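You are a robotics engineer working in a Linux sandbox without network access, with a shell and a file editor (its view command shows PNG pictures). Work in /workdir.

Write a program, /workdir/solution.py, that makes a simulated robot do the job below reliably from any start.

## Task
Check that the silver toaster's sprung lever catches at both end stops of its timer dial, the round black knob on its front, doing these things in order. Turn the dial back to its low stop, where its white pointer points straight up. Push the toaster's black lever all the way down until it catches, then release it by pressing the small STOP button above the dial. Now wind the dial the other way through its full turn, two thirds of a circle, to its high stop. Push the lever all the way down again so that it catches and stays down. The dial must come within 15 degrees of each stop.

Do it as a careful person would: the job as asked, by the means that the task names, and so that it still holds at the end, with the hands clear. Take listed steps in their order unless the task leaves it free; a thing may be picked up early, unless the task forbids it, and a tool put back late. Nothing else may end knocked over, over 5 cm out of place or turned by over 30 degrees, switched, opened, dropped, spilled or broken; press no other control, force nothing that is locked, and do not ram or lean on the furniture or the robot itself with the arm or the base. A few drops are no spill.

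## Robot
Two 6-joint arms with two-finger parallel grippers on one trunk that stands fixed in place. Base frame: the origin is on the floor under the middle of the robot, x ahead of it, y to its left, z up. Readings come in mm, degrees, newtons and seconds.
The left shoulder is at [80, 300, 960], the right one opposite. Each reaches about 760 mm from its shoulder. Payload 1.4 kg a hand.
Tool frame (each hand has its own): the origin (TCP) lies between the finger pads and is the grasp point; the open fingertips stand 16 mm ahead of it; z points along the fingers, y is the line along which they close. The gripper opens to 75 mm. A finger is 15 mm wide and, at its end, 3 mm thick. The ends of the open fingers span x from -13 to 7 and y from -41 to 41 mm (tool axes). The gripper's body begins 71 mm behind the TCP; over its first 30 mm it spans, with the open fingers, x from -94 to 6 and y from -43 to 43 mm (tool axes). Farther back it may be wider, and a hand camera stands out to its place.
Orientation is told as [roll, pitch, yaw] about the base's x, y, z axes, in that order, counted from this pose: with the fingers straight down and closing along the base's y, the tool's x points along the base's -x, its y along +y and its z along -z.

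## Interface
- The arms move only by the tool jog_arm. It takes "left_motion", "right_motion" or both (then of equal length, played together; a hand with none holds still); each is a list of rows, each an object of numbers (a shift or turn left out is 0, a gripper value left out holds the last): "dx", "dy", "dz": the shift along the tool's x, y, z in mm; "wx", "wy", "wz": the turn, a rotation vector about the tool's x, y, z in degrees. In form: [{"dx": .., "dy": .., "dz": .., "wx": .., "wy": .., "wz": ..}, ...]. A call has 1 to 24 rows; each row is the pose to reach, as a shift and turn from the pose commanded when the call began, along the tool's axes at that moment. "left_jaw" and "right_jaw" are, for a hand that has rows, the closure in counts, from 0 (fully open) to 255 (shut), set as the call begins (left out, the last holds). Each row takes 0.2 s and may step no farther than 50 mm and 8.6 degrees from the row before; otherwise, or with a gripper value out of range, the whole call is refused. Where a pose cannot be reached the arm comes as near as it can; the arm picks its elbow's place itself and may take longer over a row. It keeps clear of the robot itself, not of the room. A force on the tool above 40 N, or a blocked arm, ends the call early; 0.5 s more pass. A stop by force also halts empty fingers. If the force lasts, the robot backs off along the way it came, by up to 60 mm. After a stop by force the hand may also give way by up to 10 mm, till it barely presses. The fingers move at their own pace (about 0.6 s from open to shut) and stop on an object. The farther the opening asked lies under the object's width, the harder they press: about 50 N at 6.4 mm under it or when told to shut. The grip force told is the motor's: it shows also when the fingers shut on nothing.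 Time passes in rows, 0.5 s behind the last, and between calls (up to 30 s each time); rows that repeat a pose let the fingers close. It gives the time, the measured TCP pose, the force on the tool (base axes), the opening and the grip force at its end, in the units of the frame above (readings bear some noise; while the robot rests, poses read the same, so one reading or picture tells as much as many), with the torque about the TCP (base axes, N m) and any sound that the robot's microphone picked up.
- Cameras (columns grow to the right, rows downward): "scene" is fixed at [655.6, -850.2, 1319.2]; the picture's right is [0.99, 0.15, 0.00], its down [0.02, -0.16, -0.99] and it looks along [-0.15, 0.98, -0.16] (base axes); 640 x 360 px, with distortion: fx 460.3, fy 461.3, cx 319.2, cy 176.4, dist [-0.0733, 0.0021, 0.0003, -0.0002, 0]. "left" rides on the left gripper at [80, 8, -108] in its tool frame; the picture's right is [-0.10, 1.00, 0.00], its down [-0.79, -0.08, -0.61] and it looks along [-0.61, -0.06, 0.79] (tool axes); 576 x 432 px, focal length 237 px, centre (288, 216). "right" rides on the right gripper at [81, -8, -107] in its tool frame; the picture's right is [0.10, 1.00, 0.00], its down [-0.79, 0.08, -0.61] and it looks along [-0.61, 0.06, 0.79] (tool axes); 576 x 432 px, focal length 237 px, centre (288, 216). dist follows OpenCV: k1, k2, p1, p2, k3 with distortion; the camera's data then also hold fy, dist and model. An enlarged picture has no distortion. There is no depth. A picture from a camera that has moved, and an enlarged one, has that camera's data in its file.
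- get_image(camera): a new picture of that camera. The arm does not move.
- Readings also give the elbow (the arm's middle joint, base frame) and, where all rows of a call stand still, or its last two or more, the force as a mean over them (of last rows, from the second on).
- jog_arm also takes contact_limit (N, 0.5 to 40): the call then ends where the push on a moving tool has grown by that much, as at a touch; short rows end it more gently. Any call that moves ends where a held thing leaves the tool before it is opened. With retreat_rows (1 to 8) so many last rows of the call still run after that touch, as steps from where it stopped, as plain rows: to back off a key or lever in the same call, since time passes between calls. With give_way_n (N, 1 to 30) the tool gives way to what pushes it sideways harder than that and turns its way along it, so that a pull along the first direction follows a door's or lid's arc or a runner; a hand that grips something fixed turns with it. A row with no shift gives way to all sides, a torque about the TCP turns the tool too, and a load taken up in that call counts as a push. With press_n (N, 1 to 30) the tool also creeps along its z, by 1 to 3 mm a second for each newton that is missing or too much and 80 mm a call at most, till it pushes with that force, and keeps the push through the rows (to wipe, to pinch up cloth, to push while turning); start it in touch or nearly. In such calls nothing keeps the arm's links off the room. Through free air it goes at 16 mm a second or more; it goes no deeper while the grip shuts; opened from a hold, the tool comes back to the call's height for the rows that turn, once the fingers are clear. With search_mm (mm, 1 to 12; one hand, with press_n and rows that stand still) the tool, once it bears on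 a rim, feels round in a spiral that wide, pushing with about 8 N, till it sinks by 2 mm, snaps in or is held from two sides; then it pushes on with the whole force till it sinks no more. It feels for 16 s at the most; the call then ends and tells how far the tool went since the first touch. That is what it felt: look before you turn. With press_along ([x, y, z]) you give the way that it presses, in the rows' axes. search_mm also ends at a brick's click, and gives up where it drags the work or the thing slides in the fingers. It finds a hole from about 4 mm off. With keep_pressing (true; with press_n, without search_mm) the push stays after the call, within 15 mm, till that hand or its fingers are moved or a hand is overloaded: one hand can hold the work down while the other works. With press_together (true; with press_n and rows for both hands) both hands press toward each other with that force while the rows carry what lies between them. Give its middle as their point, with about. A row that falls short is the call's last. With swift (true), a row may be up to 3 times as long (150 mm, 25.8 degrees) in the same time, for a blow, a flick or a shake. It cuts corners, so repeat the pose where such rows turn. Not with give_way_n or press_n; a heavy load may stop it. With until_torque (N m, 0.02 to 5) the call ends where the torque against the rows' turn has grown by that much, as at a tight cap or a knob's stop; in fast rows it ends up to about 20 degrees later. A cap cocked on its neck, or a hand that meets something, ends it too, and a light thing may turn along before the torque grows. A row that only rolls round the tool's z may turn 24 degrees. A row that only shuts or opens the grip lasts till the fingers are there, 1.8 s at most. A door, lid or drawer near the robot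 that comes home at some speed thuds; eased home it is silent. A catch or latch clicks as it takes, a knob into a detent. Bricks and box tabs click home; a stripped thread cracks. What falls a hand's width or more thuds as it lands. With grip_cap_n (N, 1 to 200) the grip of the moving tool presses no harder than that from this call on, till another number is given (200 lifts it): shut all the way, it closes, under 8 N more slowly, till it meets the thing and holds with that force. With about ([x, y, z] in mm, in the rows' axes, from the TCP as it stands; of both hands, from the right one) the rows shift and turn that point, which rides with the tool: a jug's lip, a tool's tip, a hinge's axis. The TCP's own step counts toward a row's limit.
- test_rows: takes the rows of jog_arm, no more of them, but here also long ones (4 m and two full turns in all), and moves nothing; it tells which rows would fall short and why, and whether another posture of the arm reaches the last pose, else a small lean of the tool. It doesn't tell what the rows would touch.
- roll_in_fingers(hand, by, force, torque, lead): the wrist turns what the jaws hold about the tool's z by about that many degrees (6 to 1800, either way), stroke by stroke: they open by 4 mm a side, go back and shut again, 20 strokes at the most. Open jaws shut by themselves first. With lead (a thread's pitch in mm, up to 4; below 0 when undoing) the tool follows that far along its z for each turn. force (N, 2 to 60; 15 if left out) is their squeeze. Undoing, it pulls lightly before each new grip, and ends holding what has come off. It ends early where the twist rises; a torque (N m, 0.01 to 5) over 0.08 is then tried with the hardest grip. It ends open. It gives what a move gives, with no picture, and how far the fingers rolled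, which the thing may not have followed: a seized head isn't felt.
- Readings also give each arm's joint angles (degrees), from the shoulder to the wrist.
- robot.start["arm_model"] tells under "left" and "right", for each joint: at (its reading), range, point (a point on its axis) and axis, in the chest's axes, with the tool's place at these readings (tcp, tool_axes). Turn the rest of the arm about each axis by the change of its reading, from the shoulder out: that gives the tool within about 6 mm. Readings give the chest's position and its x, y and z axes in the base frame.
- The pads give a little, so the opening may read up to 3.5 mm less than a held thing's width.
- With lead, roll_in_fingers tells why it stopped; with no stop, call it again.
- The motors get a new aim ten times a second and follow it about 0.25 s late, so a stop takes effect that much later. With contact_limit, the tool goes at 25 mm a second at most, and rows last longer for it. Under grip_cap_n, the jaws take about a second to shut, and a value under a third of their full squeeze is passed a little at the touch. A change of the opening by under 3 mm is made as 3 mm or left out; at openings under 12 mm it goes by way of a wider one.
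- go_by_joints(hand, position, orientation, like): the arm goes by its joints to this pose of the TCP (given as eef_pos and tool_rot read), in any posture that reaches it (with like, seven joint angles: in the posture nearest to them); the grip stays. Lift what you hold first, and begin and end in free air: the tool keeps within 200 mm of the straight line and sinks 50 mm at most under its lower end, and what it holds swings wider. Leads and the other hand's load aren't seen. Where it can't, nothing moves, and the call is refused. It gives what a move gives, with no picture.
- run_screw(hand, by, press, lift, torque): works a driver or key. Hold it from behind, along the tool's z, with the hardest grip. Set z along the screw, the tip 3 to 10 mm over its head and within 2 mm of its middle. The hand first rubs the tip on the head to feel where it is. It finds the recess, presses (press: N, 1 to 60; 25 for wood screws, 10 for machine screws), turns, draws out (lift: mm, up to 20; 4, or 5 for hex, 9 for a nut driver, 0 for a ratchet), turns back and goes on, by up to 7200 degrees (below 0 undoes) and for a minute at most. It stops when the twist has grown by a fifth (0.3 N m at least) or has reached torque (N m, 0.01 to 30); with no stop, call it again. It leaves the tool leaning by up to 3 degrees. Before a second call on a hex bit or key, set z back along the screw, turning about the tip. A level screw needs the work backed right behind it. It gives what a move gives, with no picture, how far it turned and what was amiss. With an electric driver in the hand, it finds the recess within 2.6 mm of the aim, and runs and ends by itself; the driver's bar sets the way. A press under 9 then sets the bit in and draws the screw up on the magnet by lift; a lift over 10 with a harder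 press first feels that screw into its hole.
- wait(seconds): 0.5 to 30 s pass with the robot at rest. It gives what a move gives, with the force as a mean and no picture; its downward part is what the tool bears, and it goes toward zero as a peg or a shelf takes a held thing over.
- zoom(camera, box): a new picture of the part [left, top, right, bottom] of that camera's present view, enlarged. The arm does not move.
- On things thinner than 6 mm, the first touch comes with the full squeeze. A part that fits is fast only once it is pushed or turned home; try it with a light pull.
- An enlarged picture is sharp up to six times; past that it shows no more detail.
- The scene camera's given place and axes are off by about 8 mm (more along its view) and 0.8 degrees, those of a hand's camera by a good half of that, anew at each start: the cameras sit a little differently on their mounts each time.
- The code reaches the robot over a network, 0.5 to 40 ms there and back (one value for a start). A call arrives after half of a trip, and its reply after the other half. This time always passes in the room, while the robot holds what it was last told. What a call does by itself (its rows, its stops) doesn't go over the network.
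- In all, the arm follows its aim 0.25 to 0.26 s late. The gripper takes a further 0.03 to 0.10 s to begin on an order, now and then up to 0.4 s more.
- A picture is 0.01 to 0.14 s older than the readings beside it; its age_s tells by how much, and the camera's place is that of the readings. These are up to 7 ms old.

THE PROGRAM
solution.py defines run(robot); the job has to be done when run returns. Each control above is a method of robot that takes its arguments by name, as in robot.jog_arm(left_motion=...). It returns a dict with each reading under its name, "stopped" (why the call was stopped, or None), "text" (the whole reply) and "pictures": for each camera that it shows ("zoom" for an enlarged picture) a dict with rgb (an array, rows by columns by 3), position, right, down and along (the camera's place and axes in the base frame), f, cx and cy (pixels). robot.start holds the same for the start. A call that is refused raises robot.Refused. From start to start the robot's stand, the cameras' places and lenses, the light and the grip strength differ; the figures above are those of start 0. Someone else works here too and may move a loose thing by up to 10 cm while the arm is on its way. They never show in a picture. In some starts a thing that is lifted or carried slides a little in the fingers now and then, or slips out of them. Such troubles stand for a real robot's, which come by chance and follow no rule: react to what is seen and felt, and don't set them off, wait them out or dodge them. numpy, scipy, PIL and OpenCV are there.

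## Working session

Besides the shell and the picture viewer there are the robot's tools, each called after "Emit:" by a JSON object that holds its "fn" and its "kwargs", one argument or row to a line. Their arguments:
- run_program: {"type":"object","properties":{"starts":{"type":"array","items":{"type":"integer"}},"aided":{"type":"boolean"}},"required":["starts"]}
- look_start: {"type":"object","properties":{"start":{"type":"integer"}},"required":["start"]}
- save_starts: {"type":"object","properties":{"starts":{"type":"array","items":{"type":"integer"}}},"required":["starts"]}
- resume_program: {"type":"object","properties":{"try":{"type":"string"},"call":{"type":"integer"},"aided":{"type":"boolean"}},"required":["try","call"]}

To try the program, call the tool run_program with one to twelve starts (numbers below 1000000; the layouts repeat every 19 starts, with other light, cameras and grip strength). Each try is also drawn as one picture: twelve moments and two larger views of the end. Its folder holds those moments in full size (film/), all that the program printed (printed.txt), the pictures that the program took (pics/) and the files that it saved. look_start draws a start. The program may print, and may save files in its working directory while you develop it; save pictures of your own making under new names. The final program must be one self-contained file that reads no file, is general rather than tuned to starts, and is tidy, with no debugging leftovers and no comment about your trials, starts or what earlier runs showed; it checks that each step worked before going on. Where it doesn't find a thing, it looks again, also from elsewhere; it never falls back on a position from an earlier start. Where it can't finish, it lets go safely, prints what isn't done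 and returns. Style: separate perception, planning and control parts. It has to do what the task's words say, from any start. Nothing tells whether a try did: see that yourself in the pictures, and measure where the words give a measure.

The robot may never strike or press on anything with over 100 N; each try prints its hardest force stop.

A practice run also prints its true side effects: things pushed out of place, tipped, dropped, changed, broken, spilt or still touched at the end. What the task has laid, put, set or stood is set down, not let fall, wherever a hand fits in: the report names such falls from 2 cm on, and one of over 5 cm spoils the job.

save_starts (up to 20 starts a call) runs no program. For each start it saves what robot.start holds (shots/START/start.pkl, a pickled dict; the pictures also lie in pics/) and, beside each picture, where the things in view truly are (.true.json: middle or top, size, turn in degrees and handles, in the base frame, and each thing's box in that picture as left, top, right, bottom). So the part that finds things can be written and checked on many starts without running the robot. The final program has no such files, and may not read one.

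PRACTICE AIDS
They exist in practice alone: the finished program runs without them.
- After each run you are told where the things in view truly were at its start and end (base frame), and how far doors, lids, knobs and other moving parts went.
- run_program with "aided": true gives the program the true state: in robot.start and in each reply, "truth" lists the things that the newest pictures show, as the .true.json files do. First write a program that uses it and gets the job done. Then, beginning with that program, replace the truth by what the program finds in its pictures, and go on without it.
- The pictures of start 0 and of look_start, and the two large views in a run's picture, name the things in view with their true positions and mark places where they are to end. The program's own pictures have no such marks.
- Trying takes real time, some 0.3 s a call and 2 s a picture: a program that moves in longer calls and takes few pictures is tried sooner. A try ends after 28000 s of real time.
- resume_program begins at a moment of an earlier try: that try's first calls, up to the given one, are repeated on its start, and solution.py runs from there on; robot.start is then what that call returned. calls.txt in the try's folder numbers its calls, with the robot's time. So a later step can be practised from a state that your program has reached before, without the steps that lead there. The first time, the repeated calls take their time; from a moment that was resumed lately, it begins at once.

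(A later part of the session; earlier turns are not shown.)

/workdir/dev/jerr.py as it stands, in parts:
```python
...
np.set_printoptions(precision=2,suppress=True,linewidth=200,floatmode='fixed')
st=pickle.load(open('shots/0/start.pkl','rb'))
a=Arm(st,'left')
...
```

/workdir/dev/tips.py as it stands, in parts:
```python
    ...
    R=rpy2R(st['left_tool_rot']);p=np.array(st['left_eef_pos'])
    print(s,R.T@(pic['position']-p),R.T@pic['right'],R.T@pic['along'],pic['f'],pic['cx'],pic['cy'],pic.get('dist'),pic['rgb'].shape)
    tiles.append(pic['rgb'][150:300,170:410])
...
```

View /workdir/pics/s.png

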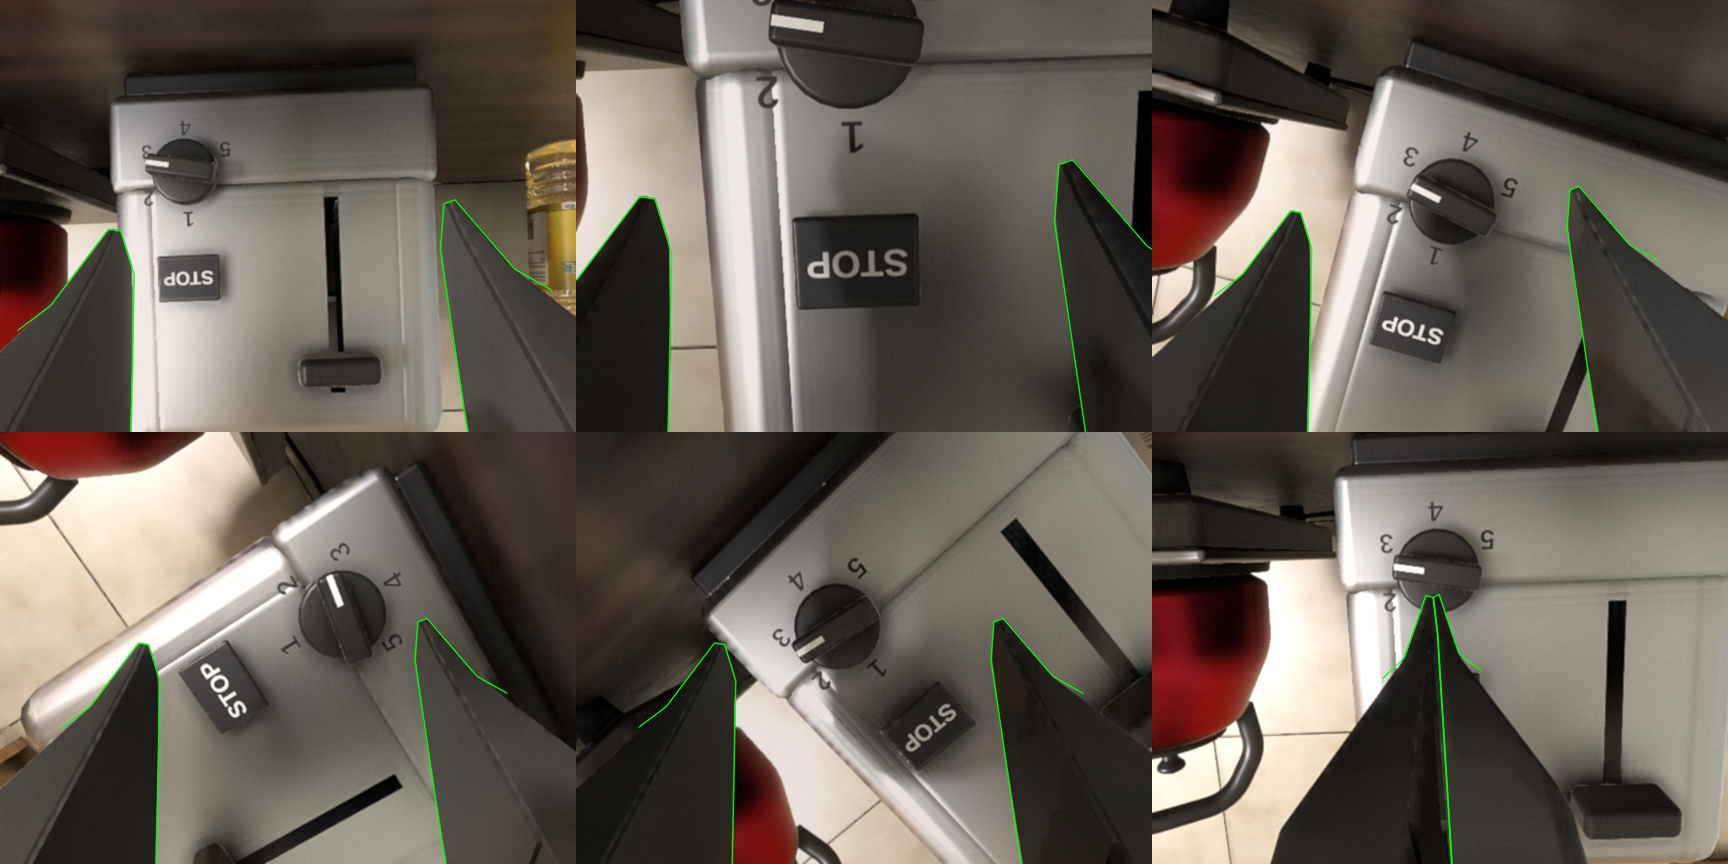

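```bash
cd /workdir; cat > dev/p1_geometry.py <<'EOF'
"""Check that the toaster's lever catches at both end stops of its timer dial.

The left hand does the whole job. Its camera is first calibrated on the fingers;
every step is then aimed by fitting an outline of the toaster's controls to a
fresh picture, and checked in another one. Lengths are in mm, angles in degrees,
poses are 4 x 4 matrices.
"""
from collections import namedtuple
from itertools import product

import cv2
import numpy as np
from scipy.ndimage import map_coordinates
from scipy.spatial.transform import Rotation


class Failed(Exception):
    """The job can't go on."""


# ------------------------------------------------------------------ geometry

FINGERS_DOWN = np.diag([-1.0, 1.0, -1.0])


def turn(x=0.0, y=0.0, z=0.0):
    """The pose that turns by this rotation vector."""
    pose = np.eye(4)
    pose[:3, :3] = Rotation.from_rotvec([x, y, z], degrees=True).as_matrix()
    return pose


def shift(x=0.0, y=0.0, z=0.0):
    pose = np.eye(4)
    pose[:3, 3] = x, y, z
    return pose


def apply(pose, points):
    return np.asarray(points, float) @ pose[:3, :3].T + pose[:3, 3]


def motion_between(start, end):
    """Shift and rotation vector from one pose to another, in the first one's axes."""
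    step = np.linalg.inv(start) @ end
    return np.r_[step[:3, 3], Rotation.from_matrix(step[:3, :3]).as_rotvec(degrees=True)]


def moved(pose, motion):
    return pose @ shift(*motion[:3]) @ turn(*motion[3:])


def tool_pose(position, angles):
    pose = shift(*position)
    pose[:3, :3] = Rotation.from_euler("xyz", angles, degrees=True).as_matrix() @ FINGERS_DOWN
    return pose


def tool_angles(pose):
    return Rotation.from_matrix(pose[:3, :3] @ FINGERS_DOWN).as_euler("xyz", degrees=True)


def grid(*axes):
    return np.stack(np.meshgrid(*axes, indexing="ij"), -1).reshape(-1, len(axes))


def span(reach, step):
    count = int(round(reach / step))
    return step * np.arange(-count, count + 1)


def block(xs, ys, zs, rounding=0.0):
    """Points whose convex hull is a box with rounded edges."""
    low, high = np.array([xs, ys, zs], float).T
    cores = grid(*zip(low + rounding, high - rounding))
    if not rounding:
        return cores
    ways = grid(*[[-1.0, 0.0, 1.0]] * 3)
    ways = ways[ways.any(1)]
    ways /= np.linalg.norm(ways, axis=1, keepdims=True)
    return (cores[:, None] + rounding * ways).reshape(-1, 3)


def cylinder(xs, radius):
    around = np.radians(np.arange(0, 360, 7.5))
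    return np.array([[x, radius * np.cos(a), radius * np.sin(a)] for x in xs for a in around])


# -------------------------------------------------------------------- shapes
# The toaster's frame lies where the dial's axis meets the front: x into the
# toaster, y to the left, z up. The dial's angle is a turn about x from straight up.

DIAL_LOW, DIAL_HIGH = 0.0, 240.0
DISC_FACE, BAR_TOP = -8.0, -19.0
BUTTON_MIDDLE = np.array([-8.0, 0.0, 55.0])
LEVER_TOP = np.array([-17.0, 75.0, 109.3])
LEVER_TRAVEL = 55.0

DISC = cylinder((-2.0, DISC_FACE), 16.9)
BAR = block((BAR_TOP, DISC_FACE), (-5.0, 5.0), (-17.0, 17.0))
BUTTON = block((-8.0, -4.3), (-15.4, 15.6), (43.5, 66.5))
SLOT = block((-1.2, -1.2), (71.25, 78.75), (13.5, 100.0))
LEVER = block((-29.0, -4.0), (55.7, 94.3), (96.3, 109.3), rounding=2.7)

# A finger in the tool's frame, with y counted outward from its pad: the edge that
# the hand's camera sees, from the back over the tip, and a hull round all of it.
FINGER_EDGE = np.array([[-27.9, 0.0, -18.6], [-6.2, 0.0, 12.0], [6.3, 0.0, 12.5],
                        [8.4, 1.8, 10.3], [9.0, 6.0, -15.8]])
FINGER_HULL = np.array([[-7, -1, 13], [7, -1, 14], [9, 3, 12], [10, -1, -70], [10, 31, -70],
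                        [-64, -1, -70], [-64, 31, -70]], float)
FINGER_LEAD = np.array([-6.2, 0.0, 12.0])    # the corner that meets an upright face
FINGER_HEEL = np.array([6.3, 0.0, 12.5])     # the corner that meets a level top


def both_fingers(shape, gap):
    return [(shape + [0, gap / 2, 0]) * [1, side, 1] for side in (-1, 1)]


EOF
cat > dev/p2_perception.py <<'EOF'
# ---------------------------------------------------------------- perception

Outline = namedtuple("Outline", "points normals")
Fit = namedtuple("Fit", "pose support length")


class View:
    """A picture of the hand's camera, with what the fingers hide in it."""

    def __init__(self, picture, tool, gap, mount):
        self.rgb = np.asarray(picture["rgb"], np.float32)
        self.grey = cv2.GaussianBlur(self.rgb.mean(2), (0, 0), 0.8)
        self.focal = picture["f"]
        self.centre = np.array([picture["cx"], picture["cy"]]) - 0.5
        self.tool, self.gap = tool, gap
        told = shift(*picture["position"])
        told[:3, :3] = np.column_stack([picture["right"], picture["down"], picture["along"]])
        self.camera = tool @ mount @ np.linalg.inv(tool) @ told
        self.to_camera = np.linalg.inv(self.camera)
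        self.hidden = np.zeros(self.grey.shape, np.uint8)
        for finger in both_fingers(FINGER_HULL, gap):
            self.cover(self.hidden, apply(tool, finger))

    def project(self, points):
        local = apply(self.to_camera, points)
        return self.centre + self.focal * local[..., :2] / np.maximum(local[..., 2:], 1.0)

    def scale(self, pose):
        """Pixels per mm at this place."""
        return self.focal / max(apply(self.to_camera, pose[:3, 3])[2], 50.0)

    def cover(self, mask, points):
        hull = cv2.convexHull(np.round(self.project(points)).astype(np.int32))
        cv2.fillConvexPoly(mask, hull, 1)
        cv2.polylines(mask, [hull], True, 1, 4)

    def sample(self, pixels, image=None):
        image = self.grey if image is None else image
        return map_coordinates(image, np.moveaxis(pixels, -1, 0)[::-1], order=1, mode="nearest")

    def shows(self, pixels, hidden=None):
        hidden = self.hidden if hidden is None else hidden
        where = np.moveaxis(pixels, -1, 0)[::-1]
        return map_coordinates(hidden, where, order=0, cval=1) == 0

    def slopes(self, blur):
        """Which way the picture gets brighter, as vectors of length 0 to 1."""
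        level = np.log(cv2.GaussianBlur(self.grey, (0, 0), blur) + 10.0)
        slope = np.dstack(np.gradient(level)[::-1]) * blur
        slope /= np.linalg.norm(slope, axis=2, keepdims=True) + 0.06
        slope[self.hidden > 0] = 0
        slope[[0, -1]] = slope[:, [0, -1]] = 0
        return slope


def trace(view, pose, corners, spacing):
    """Evenly spaced points on a line, with the normals to its right in the picture."""
    steps = np.diff(view.project(apply(pose, corners)), axis=0)
    lengths = np.linalg.norm(steps, axis=1) + 1e-9
    ends = np.r_[0, np.cumsum(lengths)]
    stride = spacing * view.scale(pose)
    marks = np.arange(stride / 2, ends[-1], stride)
    side = np.searchsorted(ends, marks) - 1
    points = np.column_stack([np.interp(marks, ends, corners[:, k]) for k in range(3)])
    return Outline(points, steps[side, ::-1] * [1, -1] / lengths[side, None])


def silhouette(view, pose, solid, spacing, behind=None):
    """The outline of a convex solid, without what lies behind another one."""
    pixels = view.project(apply(pose, solid)).astype(np.float32)
    ring = cv2.convexHull(pixels, returnPoints=False)[:, 0]
    outline = trace(view, pose, solid[np.r_[ring, ring[0]]], spacing)
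    if behind is None:
        return outline
    covered = np.zeros_like(view.hidden)
    view.cover(covered, apply(pose, behind))
    free = view.shows(view.project(apply(pose, outline.points)), covered)
    return Outline(outline.points[free], outline.normals[free])


def joined(outlines):
    return Outline(*(np.concatenate(part) for part in zip(*outlines)))


def front_outline(view, pose, spacing, dial=None, lever_up=True):
    """The dark parts of the toaster's front, as this view would show them."""
    bar = None if dial is None else apply(turn(x=dial), BAR)
    lever = LEVER if lever_up else LEVER - [0, 0, LEVER_TRAVEL]
    parts = [silhouette(view, pose, DISC, spacing, behind=bar),
             silhouette(view, pose, BUTTON, spacing),
             silhouette(view, pose, SLOT, spacing, behind=lever)]
    if lever_up:
        parts.append(silhouette(view, pose, LEVER, spacing))
    return joined(parts)


def finger_outline(view, pose, spacing):
    one, other = both_fingers(FINGER_EDGE, view.gap)
    return joined([trace(view, pose, one[::-1], spacing), trace(view, pose, other, spacing)])


def edge_scores(view, slopes, pose, outline, shifts):
    """How well the outline lies on dark-to-bright edges, for each shift of it."""
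    if not len(outline.points):
        return np.zeros(len(shifts))
    points = apply(view.to_camera @ pose, outline.points).astype(np.float32)
    x, y, z = (shifts @ view.to_camera[:3, :3].T).T.astype(np.float32)
    height, width = view.grey.shape
    total = np.zeros(len(shifts), np.float32)
    for point, normal in zip(points, outline.normals):
        zoom = view.focal / np.maximum(z + point[2], 1.0)
        columns = np.clip((x + point[0]) * zoom + view.centre[0] + 0.5, 0, width - 1).astype(int)
        rows = np.clip((y + point[1]) * zoom + view.centre[1] + 0.5, 0, height - 1).astype(int)
        total += slopes[rows, columns] @ normal
    return total / len(points)


def best_place(view, poses, outline_at, sideways, depth):
    """The best of these poses, each tried with shifts across and along the view."""
    slopes = view.slopes(max(1.0, view.scale(poses[0])))
    sight = poses[0][:3, 3] - view.camera[:3, 3]
    ways = np.vstack([view.camera[:3, :2].T, sight / np.linalg.norm(sight)])
    shifts = grid(span(sideways, 1.5), span(sideways, 1.5), span(depth, 5.0)) @ ways
    scores = np.array([edge_scores(view, slopes, pose, outline_at(pose, 4.0), shifts)
                       for pose in poses])
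    which, where = np.unravel_index(scores.argmax(), scores.shape)
    return shift(*shifts[where]) @ poses[which]


def edge_offsets(view, pixels, normals, reach):
    """Distance along each normal to the nearby dark-to-bright edge, NaN where there is none."""
    steps = span(reach + 2.0, 0.5)
    line = pixels[:, None] + steps[:, None] * normals[:, None]
    along = normals[:, None, ::-1] * [1, -1]
    level = sum(view.sample(line + k * along) for k in (-1, 0, 1)) / 3
    rise = np.gradient(level, axis=1)
    peak = (rise >= np.roll(rise, 1, 1)) & (rise >= np.roll(rise, -1, 1)) & (abs(steps) <= reach)
    merit = peak * rise / (level + 10.0) * np.exp(-0.5 * (steps / reach) ** 2)
    best = merit.argmax(1)[:, None]
    top = np.take_along_axis(rise, best, 1)
    weight = np.clip(rise - 0.5 * top, 0, None) * (abs(steps - steps[best]) <= 2.0)
    offsets = weight @ steps / (weight.sum(1) + 1e-9)
    return np.where((merit.max(1) > 0.008) & (top[:, 0] > 0.8), offsets, np.nan)


def fit_outline(view, pose, outline_at, doubt):
    """Draw the outline onto the picture's edges; doubt is how far it may turn."""
    first, scale = pose, view.scale(pose)
    prior = np.diag(1.0 / np.array([20.0] * 3 + [doubt] * 3) ** 2)
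    for reach in np.maximum(scale * np.array([4.0, 3.0, 2.0, 1.5, 1.0, 1.0]), 2.0):
        outline = outline_at(pose, 1.5)
        pixels = view.project(apply(pose, outline.points))
        shown = view.shows(pixels)
        offsets = edge_offsets(view, pixels, outline.normals, reach)
        used = shown & np.isfinite(offsets)
        if used.sum() < 20:
            return Fit(pose, 0.0, 0.0)
        points, normals = outline.points[used], outline.normals[used]
        edges = pixels[used] + offsets[used, None] * normals

        def misses(trial):
            return np.sum((edges - view.project(apply(trial, points))) * normals, axis=1)

        for _ in range(3):
            miss = misses(pose)
            effect = np.column_stack([miss - misses(moved(pose, d)) for d in 0.1 * np.eye(6)]) / 0.1
            weighted = effect.T / (1 + (4 * miss / reach) ** 2)
            pull = weighted @ miss - prior @ motion_between(first, pose)
            pose = moved(pose, np.linalg.solve(weighted @ effect + prior, pull))
    close = np.sum(abs(misses(pose)) < max(0.8, 0.45 * scale))
    return Fit(pose, close / shown.sum(), 1.5 * close)


def find_mount(view):
    """The correction of the camera's place that puts the fingers where they show, or None."""
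    vivid = 2 * view.rgb.max(2) - view.rgb.min(2)
    view.grey = cv2.GaussianBlur(vivid, (0, 0), 1.0)
    view.hidden[:] = 0

    def outline_at(pose, spacing):
        return finger_outline(view, pose, spacing / 2)

    guess = best_place(view, [view.tool], outline_at, sideways=10.0, depth=20.0)
    fit = fit_outline(view, guess, outline_at, doubt=0.2)
    return np.linalg.inv(fit.pose) @ view.tool if fit.support > 0.75 else None


def track_front(view, expected, dial=None, lever_up=True, sideways=9.0, doubt=1.0):
    """Fit the toaster's front near its expected pose."""
    def outline_at(pose, spacing):
        return front_outline(view, pose, spacing, dial, lever_up)

    poses = [expected]
    if doubt > 2.0:
        poses = [expected @ turn(x=roll) for roll in span(doubt, 2.0)]
    guess = best_place(view, poses, outline_at, sideways, depth=15.0)
    return fit_outline(view, guess, outline_at, doubt)


def search_front(view):
    """Fit the toaster's front anywhere ahead of the camera; the best fits come first."""
    ahead = shift(*view.camera[:3, 3] + [330.0, 0.0, 0.0])
    shifts = grid(np.geomspace(170, 620, 19) - 330.0, span(260, 4.0), np.arange(-170, 90, 4.0))
    slopes = view.slopes(1.5)
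    scores = np.zeros(len(shifts))
    for roll in (-4.0, 4.0):
        pose = ahead @ turn(x=roll)
        outline = joined([silhouette(view, pose, part, 6.0) for part in (DISC, BUTTON)])
        scores = np.maximum(scores, edge_scores(view, slopes, pose, outline, shifts))
    pixels = view.project(ahead[:3, 3] + shifts)
    fits = []
    for _ in range(5):
        best = scores.argmax()
        scores[np.linalg.norm(pixels - pixels[best], axis=1) < 10] = -1
        for yaw in (-20.0, 0.0, 20.0):
            guess = shift(*shifts[best]) @ ahead @ turn(z=yaw)
            fits.append(track_front(view, guess, sideways=4.5, doubt=8.0))
    return sorted(fits, key=lambda fit: -fit.support * fit.length)


def read_dial(view, pose):
    """The angle of the white pointer, or None where it doesn't show."""
    angles = np.arange(-60.0, 300.0)
    radii = np.linspace(6.0, 14.0, 9)

    def stripe(across):
        sine, cosine = np.sin(np.radians(angles))[:, None], np.cos(np.radians(angles))[:, None]
        y, z = across * cosine - radii * sine, across * sine + radii * cosine
        pixels = view.project(apply(pose, np.dstack([np.full_like(y, BAR_TOP), y, z])))
        return np.median(view.sample(pixels) * view.shows(pixels), axis=1)

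    white = sum(stripe(across) for across in (-1.0, 0.0, 1.0)) / 3
    black = np.maximum(stripe(-3.5), stripe(3.5))
    best = np.argmax(white - black)
    if white[best] < 1.5 * black[best] + 10:
        return None
    near = abs(angles - angles[best]) < 20
    weight = np.clip(white - (white[best] + black[best]) / 2, 0, None) * near
    return float(weight @ angles / weight.sum())


def read_lever(view, pose):
    """How far the lever is down, or None where it doesn't show."""
    slopes = view.slopes(max(1.0, 0.5 * view.scale(pose)))
    travels = np.arange(-3.0, LEVER_TRAVEL + 4.0, 0.5)
    scores = []
    for travel in travels:
        lowered = pose @ shift(z=-travel)
        outline = silhouette(view, lowered, LEVER, 2.0)
        scores.append(edge_scores(view, slopes, lowered, outline, np.zeros((1, 3)))[0])
    return float(travels[np.argmax(scores)]) if max(scores) > 0.3 else None


EOF
cat > dev/tperc.py <<'EOF'
import pickle,time,sys
exec(open('dev/p1_geometry.py').read()+open('dev/p2_perception.py').read())
np.set_printoptions(precision=2,suppress=True,linewidth=200)
def mk(pic,r,mount=np.eye(4)): return View(pic,tool_pose(r['left_eef_pos'],r['left_tool_rot']),r['left_finger_gap'],mount)
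def draw(v,pose,dial=None,lever_up=True):
    im=v.rgb.astype(np.uint8).copy(); im[v.hidden>0,2]=110
    for q in v.project(apply(pose,front_outline(v,pose,1.5,dial,lever_up).points)): cv2.circle(im,tuple(np.round(q*16).astype(int)),12,(0,255,0),-1,cv2.LINE_AA,4)
    if dial is not None:
        q=v.project(apply(pose@turn(x=dial),[[BAR_TOP,0,0],[BAR_TOP,0,17]])); cv2.line(im,*map(tuple,np.round(q*16).astype(int)),(255,0,0),1,cv2.LINE_AA,4)
    return im
def sheet(ims,name,cols=3):
    ims=ims+[ims[0]*0]*(-len(ims)%cols)
    cv2.imwrite(name,np.vstack([np.hstack(ims[i:i+cols]) for i in range(0,len(ims),cols)])[...,::-1])
if __name__=='__main__':
    for s in range(19):
        st=pickle.load(open(f'shots/{s}/start.pkl','rb')); t=time.time()
        m=find_mount(mk(st['pictures']['left'],st))
        print(s,None if m is None else motion_between(np.eye(4),m),round(time.time()-t,2))
        if s==0: M=m
    L=pickle.load(open('runs/003_start0/log.pkl','rb'))
    v=mk(L[2][1]['pictures']['left'],L[1][1],M); t=time.time()
    F=search_front(v); print(time.time()-t)
    for f in F: print(motion_between(np.eye(4),f.pose),round(f.support,2),f.length)
    P=F[0].pose; ims=[draw(v,P)]
    for tag,r,rd,_ in pickle.load(open('runs/004_start0/log.pkl','rb')):
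        if tag=='zoomleft':
            v=mk(r['pictures']['zoom'],rd,M); t=time.time()
            f=track_front(v,P,dial=100); P=f.pose; t1=time.time()-t; d=read_dial(v,P)
            print(motion_between(shift(650,47,971),P),round(f.support,2),f.length,d and round(d,1),read_lever(v,P),round(t1,2),round(time.time()-t,2))
            ims.append(draw(v,P,d))
    sheet(ims[:9],'pics/s.png')
EOF
python3 dev/tperc.py
```

```text
0 [-4.74  1.22  9.2  -0.11 -0.01  0.03] 0.19
1 [-1.79  1.02 -0.23 -0.19 -0.02  0.14] 0.15
2 [ 1.23  0.26 -3.91 -0.07 -0.03 -0.01] 0.14
3 [ 2.69 -2.27  6.3   0.06 -0.02 -0.08] 0.14
4 [-2.94  1.93  2.5  -0.12 -0.02  0.05] 0.06
5 [ 3.91 -3.22 -1.14 -0.1  -0.01  0.07] 0.15
6 [-4.95 -4.92  1.02 -0.1   0.01  0.06] 0.06
7 [ 2.05  0.77 -1.77 -0.34  0.03  0.23] 0.06
8 [ 1.02 -1.65 -3.22  0.03 -0.   -0.11] 0.06
9 [-6.25  0.46  1.96 -0.34 -0.04  0.3 ] 0.1
10 [ 4.    1.29  2.62 -0.08  0.02 -0.04] 0.13
11 [ 0.58  0.9   0.14 -0.26  0.    0.19] 0.08
12 [ 6.94  3.45 -5.82 -0.14  0.02  0.01] 0.07
13 [-7.38  2.31  8.54 -0.35 -0.04  0.26] 0.05
14 [ 1.4   0.46 -4.57 -0.18 -0.01  0.07] 0.05
15 [ 0.81 -1.37  0.6  -0.26 -0.    0.21] 0.06
16 [ 0.35 -3.78 -4.59 -0.09 -0.01  0.05] 0.06
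17 [ 2.98  1.82 -4.44 -0.21 -0.02  0.11] 0.06
18 [-0.29 -2.38  0.71 -0.11  0.01  0.  ] 0.06
1.9207887649536133
[648.5   42.15 968.04   2.62   0.99  -3.29] 0.91 453.0
[647.75  43.31 968.41   2.09  -1.54  10.87] 0.76 388.5
[639.42  48.98 969.18   2.94   1.43 -23.98] 0.7 334.5
[ 854.57 -133.18  955.67    2.93   -1.3     1.84] 0.54 213.0
[ 861.3  -140.18  953.07    3.59    4.07  -20.82] 0.49 199.5
[717.13 -75.57 929.11   2.46 -10.36 -24.41] 0.42 204.0
[699.47 -65.6  930.57   2.96  -1.6    5.28] 0.38 180.0
[687.43 -62.01 933.72   1.45  -2.75  25.81] 0.32 135.0
[ 680.98 -134.41  909.86    5.81    2.89   -4.6 ] 0.25 130.5
[ 687.88 -139.46  907.78    6.9     3.96  -13.78] 0.24 121.5
[727.72  35.34 888.87   6.35  -4.05 -28.5 ] 0.23 108.0
[732.81  35.55 886.28   0.13  -4.79  19.54] 0.2 102.0
[726.23  40.66 887.19   7.36  -1.65   2.16] 0.19 91.5
[ 852.63 -139.38  953.35   -4.4    -1.78   20.92] 0.2 64.5
[ 686.64 -131.65  908.08   -0.47    1.13   20.6 ] 0.16 79.5
[-1.61 -4.1  -2.23  2.51  0.95 -2.88] 0.85 406.5 102.7 -3.0 0.05 0.22
[-0.33  0.58 -1.15  2.5   0.64 -2.7 ] 0.81 388.5 103.3 0.5 0.04 0.23
[ 0.06 -0.62  1.21  2.4  -0.71 -2.55] 0.85 454.5 101.8 0.0 0.06 0.25
[-2.27 -2.02 -3.68  2.51  1.11 -2.32] 0.86 334.5 101.7 0.0 0.04 0.19
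[-1.99 -0.93 -0.27  1.65  0.36 -3.43] 0.91 451.5 105.8 0.0 0.04 0.2
[-0.44 -0.67 -0.8   2.17  0.84 -4.18] 0.67 286.5 100.8 -3.0 0.04 0.19
[-1.    0.06  0.57  3.1   0.47 -3.12] 0.97 178.5 98.5 None 0.04 0.21
[ 2.86 -0.35  2.11  2.57 -0.87 -1.96] 0.95 238.5 98.4 None 0.04 0.2
[ 2.24 -0.12  1.93  2.63 -1.03 -1.6 ] 0.9 273.0 99.6 None 0.05 0.21
[ 1.83  0.03  0.77  3.28 -1.77 -1.03] 0.9 324.0 99.8 None 0.05 0.21
[ 1.31 -3.04  1.64  2.98 -1.47 -1.55] 0.86 249.0 98.6 None 0.04 0.33
[ 1.96 -1.89  0.63  3.16 -1.28 -1.6 ] 0.89 256.5 98.1 None 0.04 0.21
[ 1.98 -1.48  0.95  3.23 -0.72 -1.74] 0.86 189.0 97.7 None 0.04 0.2
[ 1.61 -1.23  1.53  3.04 -0.25 -1.3 ] 0.94 249.0 98.2 None 0.05 0.22
[ 1.77 -1.53  1.29  2.89  0.67 -1.43] 0.95 363.0 99.1 None 0.05 0.23
[ 1.31 -1.26  1.02  3.05  1.01 -1.35] 0.9 382.5 98.6 None 0.04 0.23
[ 3.3   1.28  2.56  2.84  0.69 -1.23] 0.95 337.5 98.7 None 0.05 0.24
[ 3.26  1.19  2.29  2.66  0.23 -1.31] 0.96 261.0 98.5 None 0.05 0.24
[ 3.31  0.73  2.28  2.94 -0.46 -1.55] 0.87 169.5 98.2 None 0.05 0.22
```

View /workdir/pics/s.png

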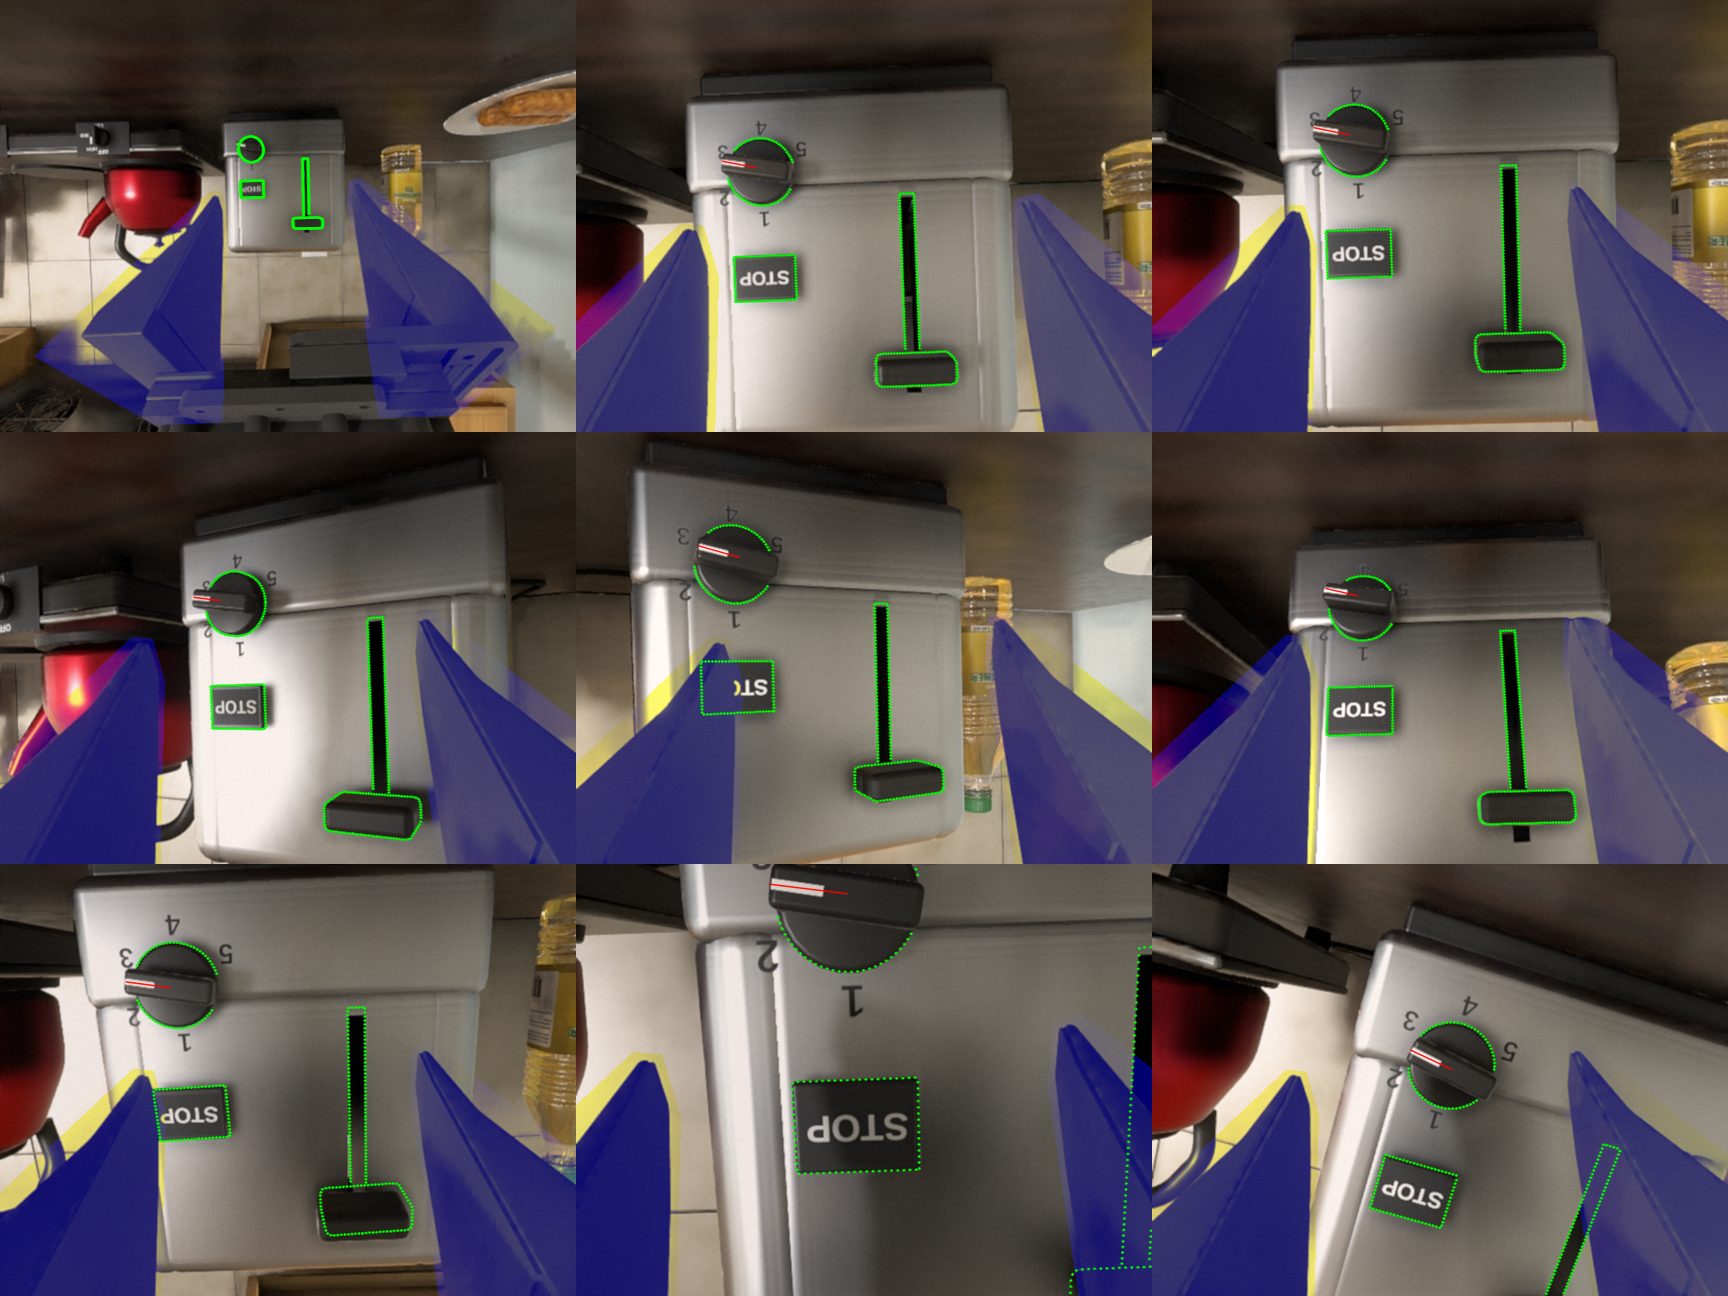

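```bash
cd /workdir; cat > dev/refit.py <<'EOF'
import sys; sys.path.insert(0,'dev')
from tperc import *
import tperc
from scipy.optimize import least_squares
from scipy.sparse import lil_matrix
D0=dict(r=16.9,dx0=-2,bw=15.5,bh=11.5,bx0=-4.3,bx1=-8,by=0.1,sw=3.75,sx=-1.2,sz0=15,lw=19.3,lh=6.5,lx0=-4,lx1=-29,ly=75,lz=103.5,lr=2.7,px=-20,pw=1.6,p0=4.5,p1=16.5)
names=list(D0)
def parts(D,dial):
    return dict(disc=cylinder((D['dx0'],-8),D['r']),button=block((D['bx1'],D['bx0']),(D['by']-D['bw'],D['by']+D['bw']),(55-D['bh'],55+D['bh'])),
      slot=block((D['sx'],D['sx']),(75-D['sw'],75+D['sw']),(D['sz0'],100)),
      lever=block((D['lx1'],D['lx0']),(D['ly']-D['lw'],D['ly']+D['lw']),(D['lz']-D['lh'],D['lz']+D['lh']),D['lr']),
      ptr=apply(turn(x=dial),block((D['px'],D['px']),(-D['pw'],D['pw']),(D['p0'],D['p1']))))
def matches(v,P,D,dial,L):
    out=[];PP=parts(D,dial)
    for k,S in PP.items():
        uv=v.project(apply(P,S)); ring=cv2.convexHull(uv.astype(np.float32),returnPoints=False)[:,0]; ring=np.r_[ring,ring[0]]
        st=np.diff(uv[ring],axis=0); ln=np.linalg.norm(st,axis=1)+1e-9; ends=np.r_[0,np.cumsum(ln)]
        m=np.arange(1,ends[-1],3.); s=np.searchsorted(ends,m)-1; a=((m-ends[s])/ln[s])[:,None]
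        n=st[s,::-1]*[1,-1]/ln[s,None]*(-1 if k=='ptr' else 1); i,j=ring[s],ring[s+1]
        q=v.project(apply(P,S[i]*(1-a)+S[j]*a)); hid=v.hidden.copy()
        if k=='disc': v.cover(hid,apply(P@turn(x=dial),BAR))
        if k=='slot': v.cover(hid,apply(P,PP['lever']))
        o=edge_offsets(v,q,n,L); u=v.shows(q,hid)&np.isfinite(o)
        out.append((k,i[u],j[u],a[u],(q+np.nan_to_num(o)[:,None]*n)[u],n[u]))
    return out
def res(v,P,PP,M):
    return np.concatenate([np.sum((v.project(apply(P,PP[k][i]*(1-a)+PP[k][j]*a))-q)*n,1) for k,i,j,a,q,n in M])
def run(V):
    D=dict(D0); n=len(names)
    for it,L in enumerate([6,5,4,3,2.5,2.5]):
        MM=[matches(v,P,D,100,L) for v,P,_ in V]
        def f(z):
            PP=parts(dict(zip(names,z[:n])),100)
            return np.concatenate([res(v,moved(P,z[n+6*i:][:6]),PP,M) for i,((v,P,_),M) in enumerate(zip(V,MM))]+[(z[:n]-list(D0.values()))/2]+[z[n:]/np.tile([10,10,10,1,1,1],len(V))])
        z0=np.r_[[D[k] for k in names],np.zeros(6*len(V))]
        sp=lil_matrix((len(f(z0)),len(z0))); sp[:,:n]=1; r=0
        for i,M in enumerate(MM):
            c=sum(len(m[1]) for m in M); sp[r:r+c,n+6*i:n+6*i+6]=1; r+=c
        for i in range(len(z0)): sp[r+i,i]=1
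        z=least_squares(f,z0,jac_sparsity=sp,loss='cauchy',f_scale=L/6,max_nfev=25,x_scale='jac').x
        D=dict(zip(names,z[:n]))
        for i,v in enumerate(V): v[1]=moved(v[1],z[n+6*i:][:6])
    print({k:round(float(x),2) for k,x in D.items()},np.median(abs(f(z))))
    for (v,P,o),M in zip(V,MM):
        print(motion_between(o,P),[ (m[0],round(float(np.median(abs(res(v,P,parts(D,100),[m])))),2)) for m in M if len(m[1])])
    return D
if __name__=='__main__':
    st=pickle.load(open('shots/0/start.pkl','rb')); M=find_mount(mk(st['pictures']['left'],st))
    P=shift(649,45,969)@turn(2.5,.5,-2.7); V=[]
    for tag,r,rd,_ in pickle.load(open('runs/004_start0/log.pkl','rb')):
        if tag=='zoomleft':
            v=mk(r['pictures']['zoom'],rd,M); P=track_front(v,P,dial=100).pose; V.append([v,P,shift(650,47,971)])
    D=run(V)
    ims=[]
    for k in (0,2,4,5,9,15):
        v,P,_=V[k]; im=cv2.resize(v.rgb.astype(np.uint8),None,fx=2,fy=2,interpolation=cv2.INTER_CUBIC)
        for S in list(parts(D,100).values())+[apply(turn(x=100),block((D['px'],D['px']),(-5,5),(-17,17)))]: cv2.polylines(im,[cv2.convexHull(((v.project(apply(P,S))*2+.5)*16).astype(np.int32))],True,(0,255,0),1,cv2.LINE_AA,4)
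        ims.append(im[100:800,200:850])
    sheet(ims,'pics/s.png')
EOF
time python3 dev/refit.py
```

```text
{'r': 16.81, 'dx0': -2.26, 'bw': 15.81, 'bh': 11.84, 'bx0': -5.1, 'bx1': -7.46, 'by': -0.01, 'sw': 3.74, 'sx': -1.31, 'sz0': 15.24, 'lw': 19.3, 'lh': 6.64, 'lx0': -4.33, 'lx1': -29.16, 'ly': 74.88, 'lz': 102.8, 'lr': 3.03, 'px': -21.38, 'pw': 1.21, 'p0': 4.85, 'p1': 16.16} 0.12850402370297923
[-1.54 -4.08 -2.24  2.51  0.81 -3.09] [('disc', 0.17), ('button', 0.19), ('slot', 0.11), ('lever', 0.21), ('ptr', 0.12)]
[-0.04  0.57 -1.24  2.51  0.35 -2.65] [('disc', 0.12), ('button', 0.21), ('slot', 0.15), ('lever', 0.4), ('ptr', 0.11)]
[ 0.2  -0.6   1.21  2.36 -0.88 -2.53] [('disc', 0.25), ('button', 0.16), ('slot', 0.14), ('lever', 0.11), ('ptr', 0.1)]
[-3.18 -2.37 -3.42  2.22  1.77 -2.4 ] [('disc', 0.26), ('button', 0.15), ('slot', 0.22), ('lever', 0.22), ('ptr', 0.18)]
[-2.01 -0.93 -0.28  1.56  0.56 -3.91] [('disc', 0.25), ('button', 0.11), ('slot', 0.09), ('lever', 0.14), ('ptr', 0.33)]
[ 0.25 -0.79 -0.74  2.88 -0.28 -1.5 ] [('disc', 0.12), ('button', 0.1), ('slot', 0.28), ('lever', 0.32), ('ptr', 0.07)]
[-0.15  0.04  0.78  3.02  0.83 -2.51] [('disc', 0.19), ('button', 0.14), ('slot', 0.12), ('lever', 0.73), ('ptr', 0.41)]
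[ 2.44 -0.36  2.02  2.76 -0.63 -1.64] [('disc', 0.14), ('button', 0.25), ('slot', 0.05), ('ptr', 0.06)]
[ 2.01 -0.23  1.88  2.92 -1.21 -1.39] [('disc', 0.11), ('button', 0.31), ('slot', 0.04), ('ptr', 0.05)]
[ 1.59 -0.08  0.76  3.17 -1.43 -1.03] [('disc', 0.12), ('button', 0.22), ('slot', 0.09), ('lever', 0.26), ('ptr', 0.13)]
[ 0.86 -3.12  1.54  3.06 -1.23 -1.57] [('disc', 0.13), ('button', 0.28), ('slot', 0.03), ('ptr', 0.09)]
[ 1.29 -1.88  0.54  3.15 -0.62 -1.54] [('disc', 0.1), ('button', 0.23), ('slot', 0.06), ('lever', 0.1), ('ptr', 0.08)]
[ 0.99 -1.4   0.82  3.17  0.19 -1.92] [('disc', 0.12), ('button', 0.3), ('slot', 0.41), ('lever', 0.15), ('ptr', 0.06)]
[ 0.91 -1.2   1.44  2.97  0.54 -1.68] [('disc', 0.1), ('button', 0.25), ('slot', 0.03), ('ptr', 0.05)]
[ 1.55 -1.59  1.22  2.86  0.92 -1.39] [('disc', 0.11), ('button', 0.35), ('slot', 0.07), ('lever', 0.07), ('ptr', 0.04)]
[ 1.09 -1.37  1.01  2.99  1.45 -1.09] [('disc', 0.17), ('button', 0.25), ('slot', 0.1), ('lever', 0.37), ('ptr', 0.04)]
[ 3.05  1.2   2.49  2.79  0.95 -1.22] [('disc', 0.17), ('button', 0.36), ('slot', 0.1), ('lever', 0.09), ('ptr', 0.03)]
[ 3.09  1.22  2.24  2.72  0.47 -1.36] [('disc', 0.08), ('button', 0.32), ('slot', 0.04), ('ptr', 0.04)]
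[ 2.76  0.7   2.19  2.87  0.06 -2.25] [('disc', 0.11), ('button', 0.27), ('lever', 0.55), ('ptr', 0.09)]
real	0m25.267s
user	0m22.990s
sys	0m0.353s
```

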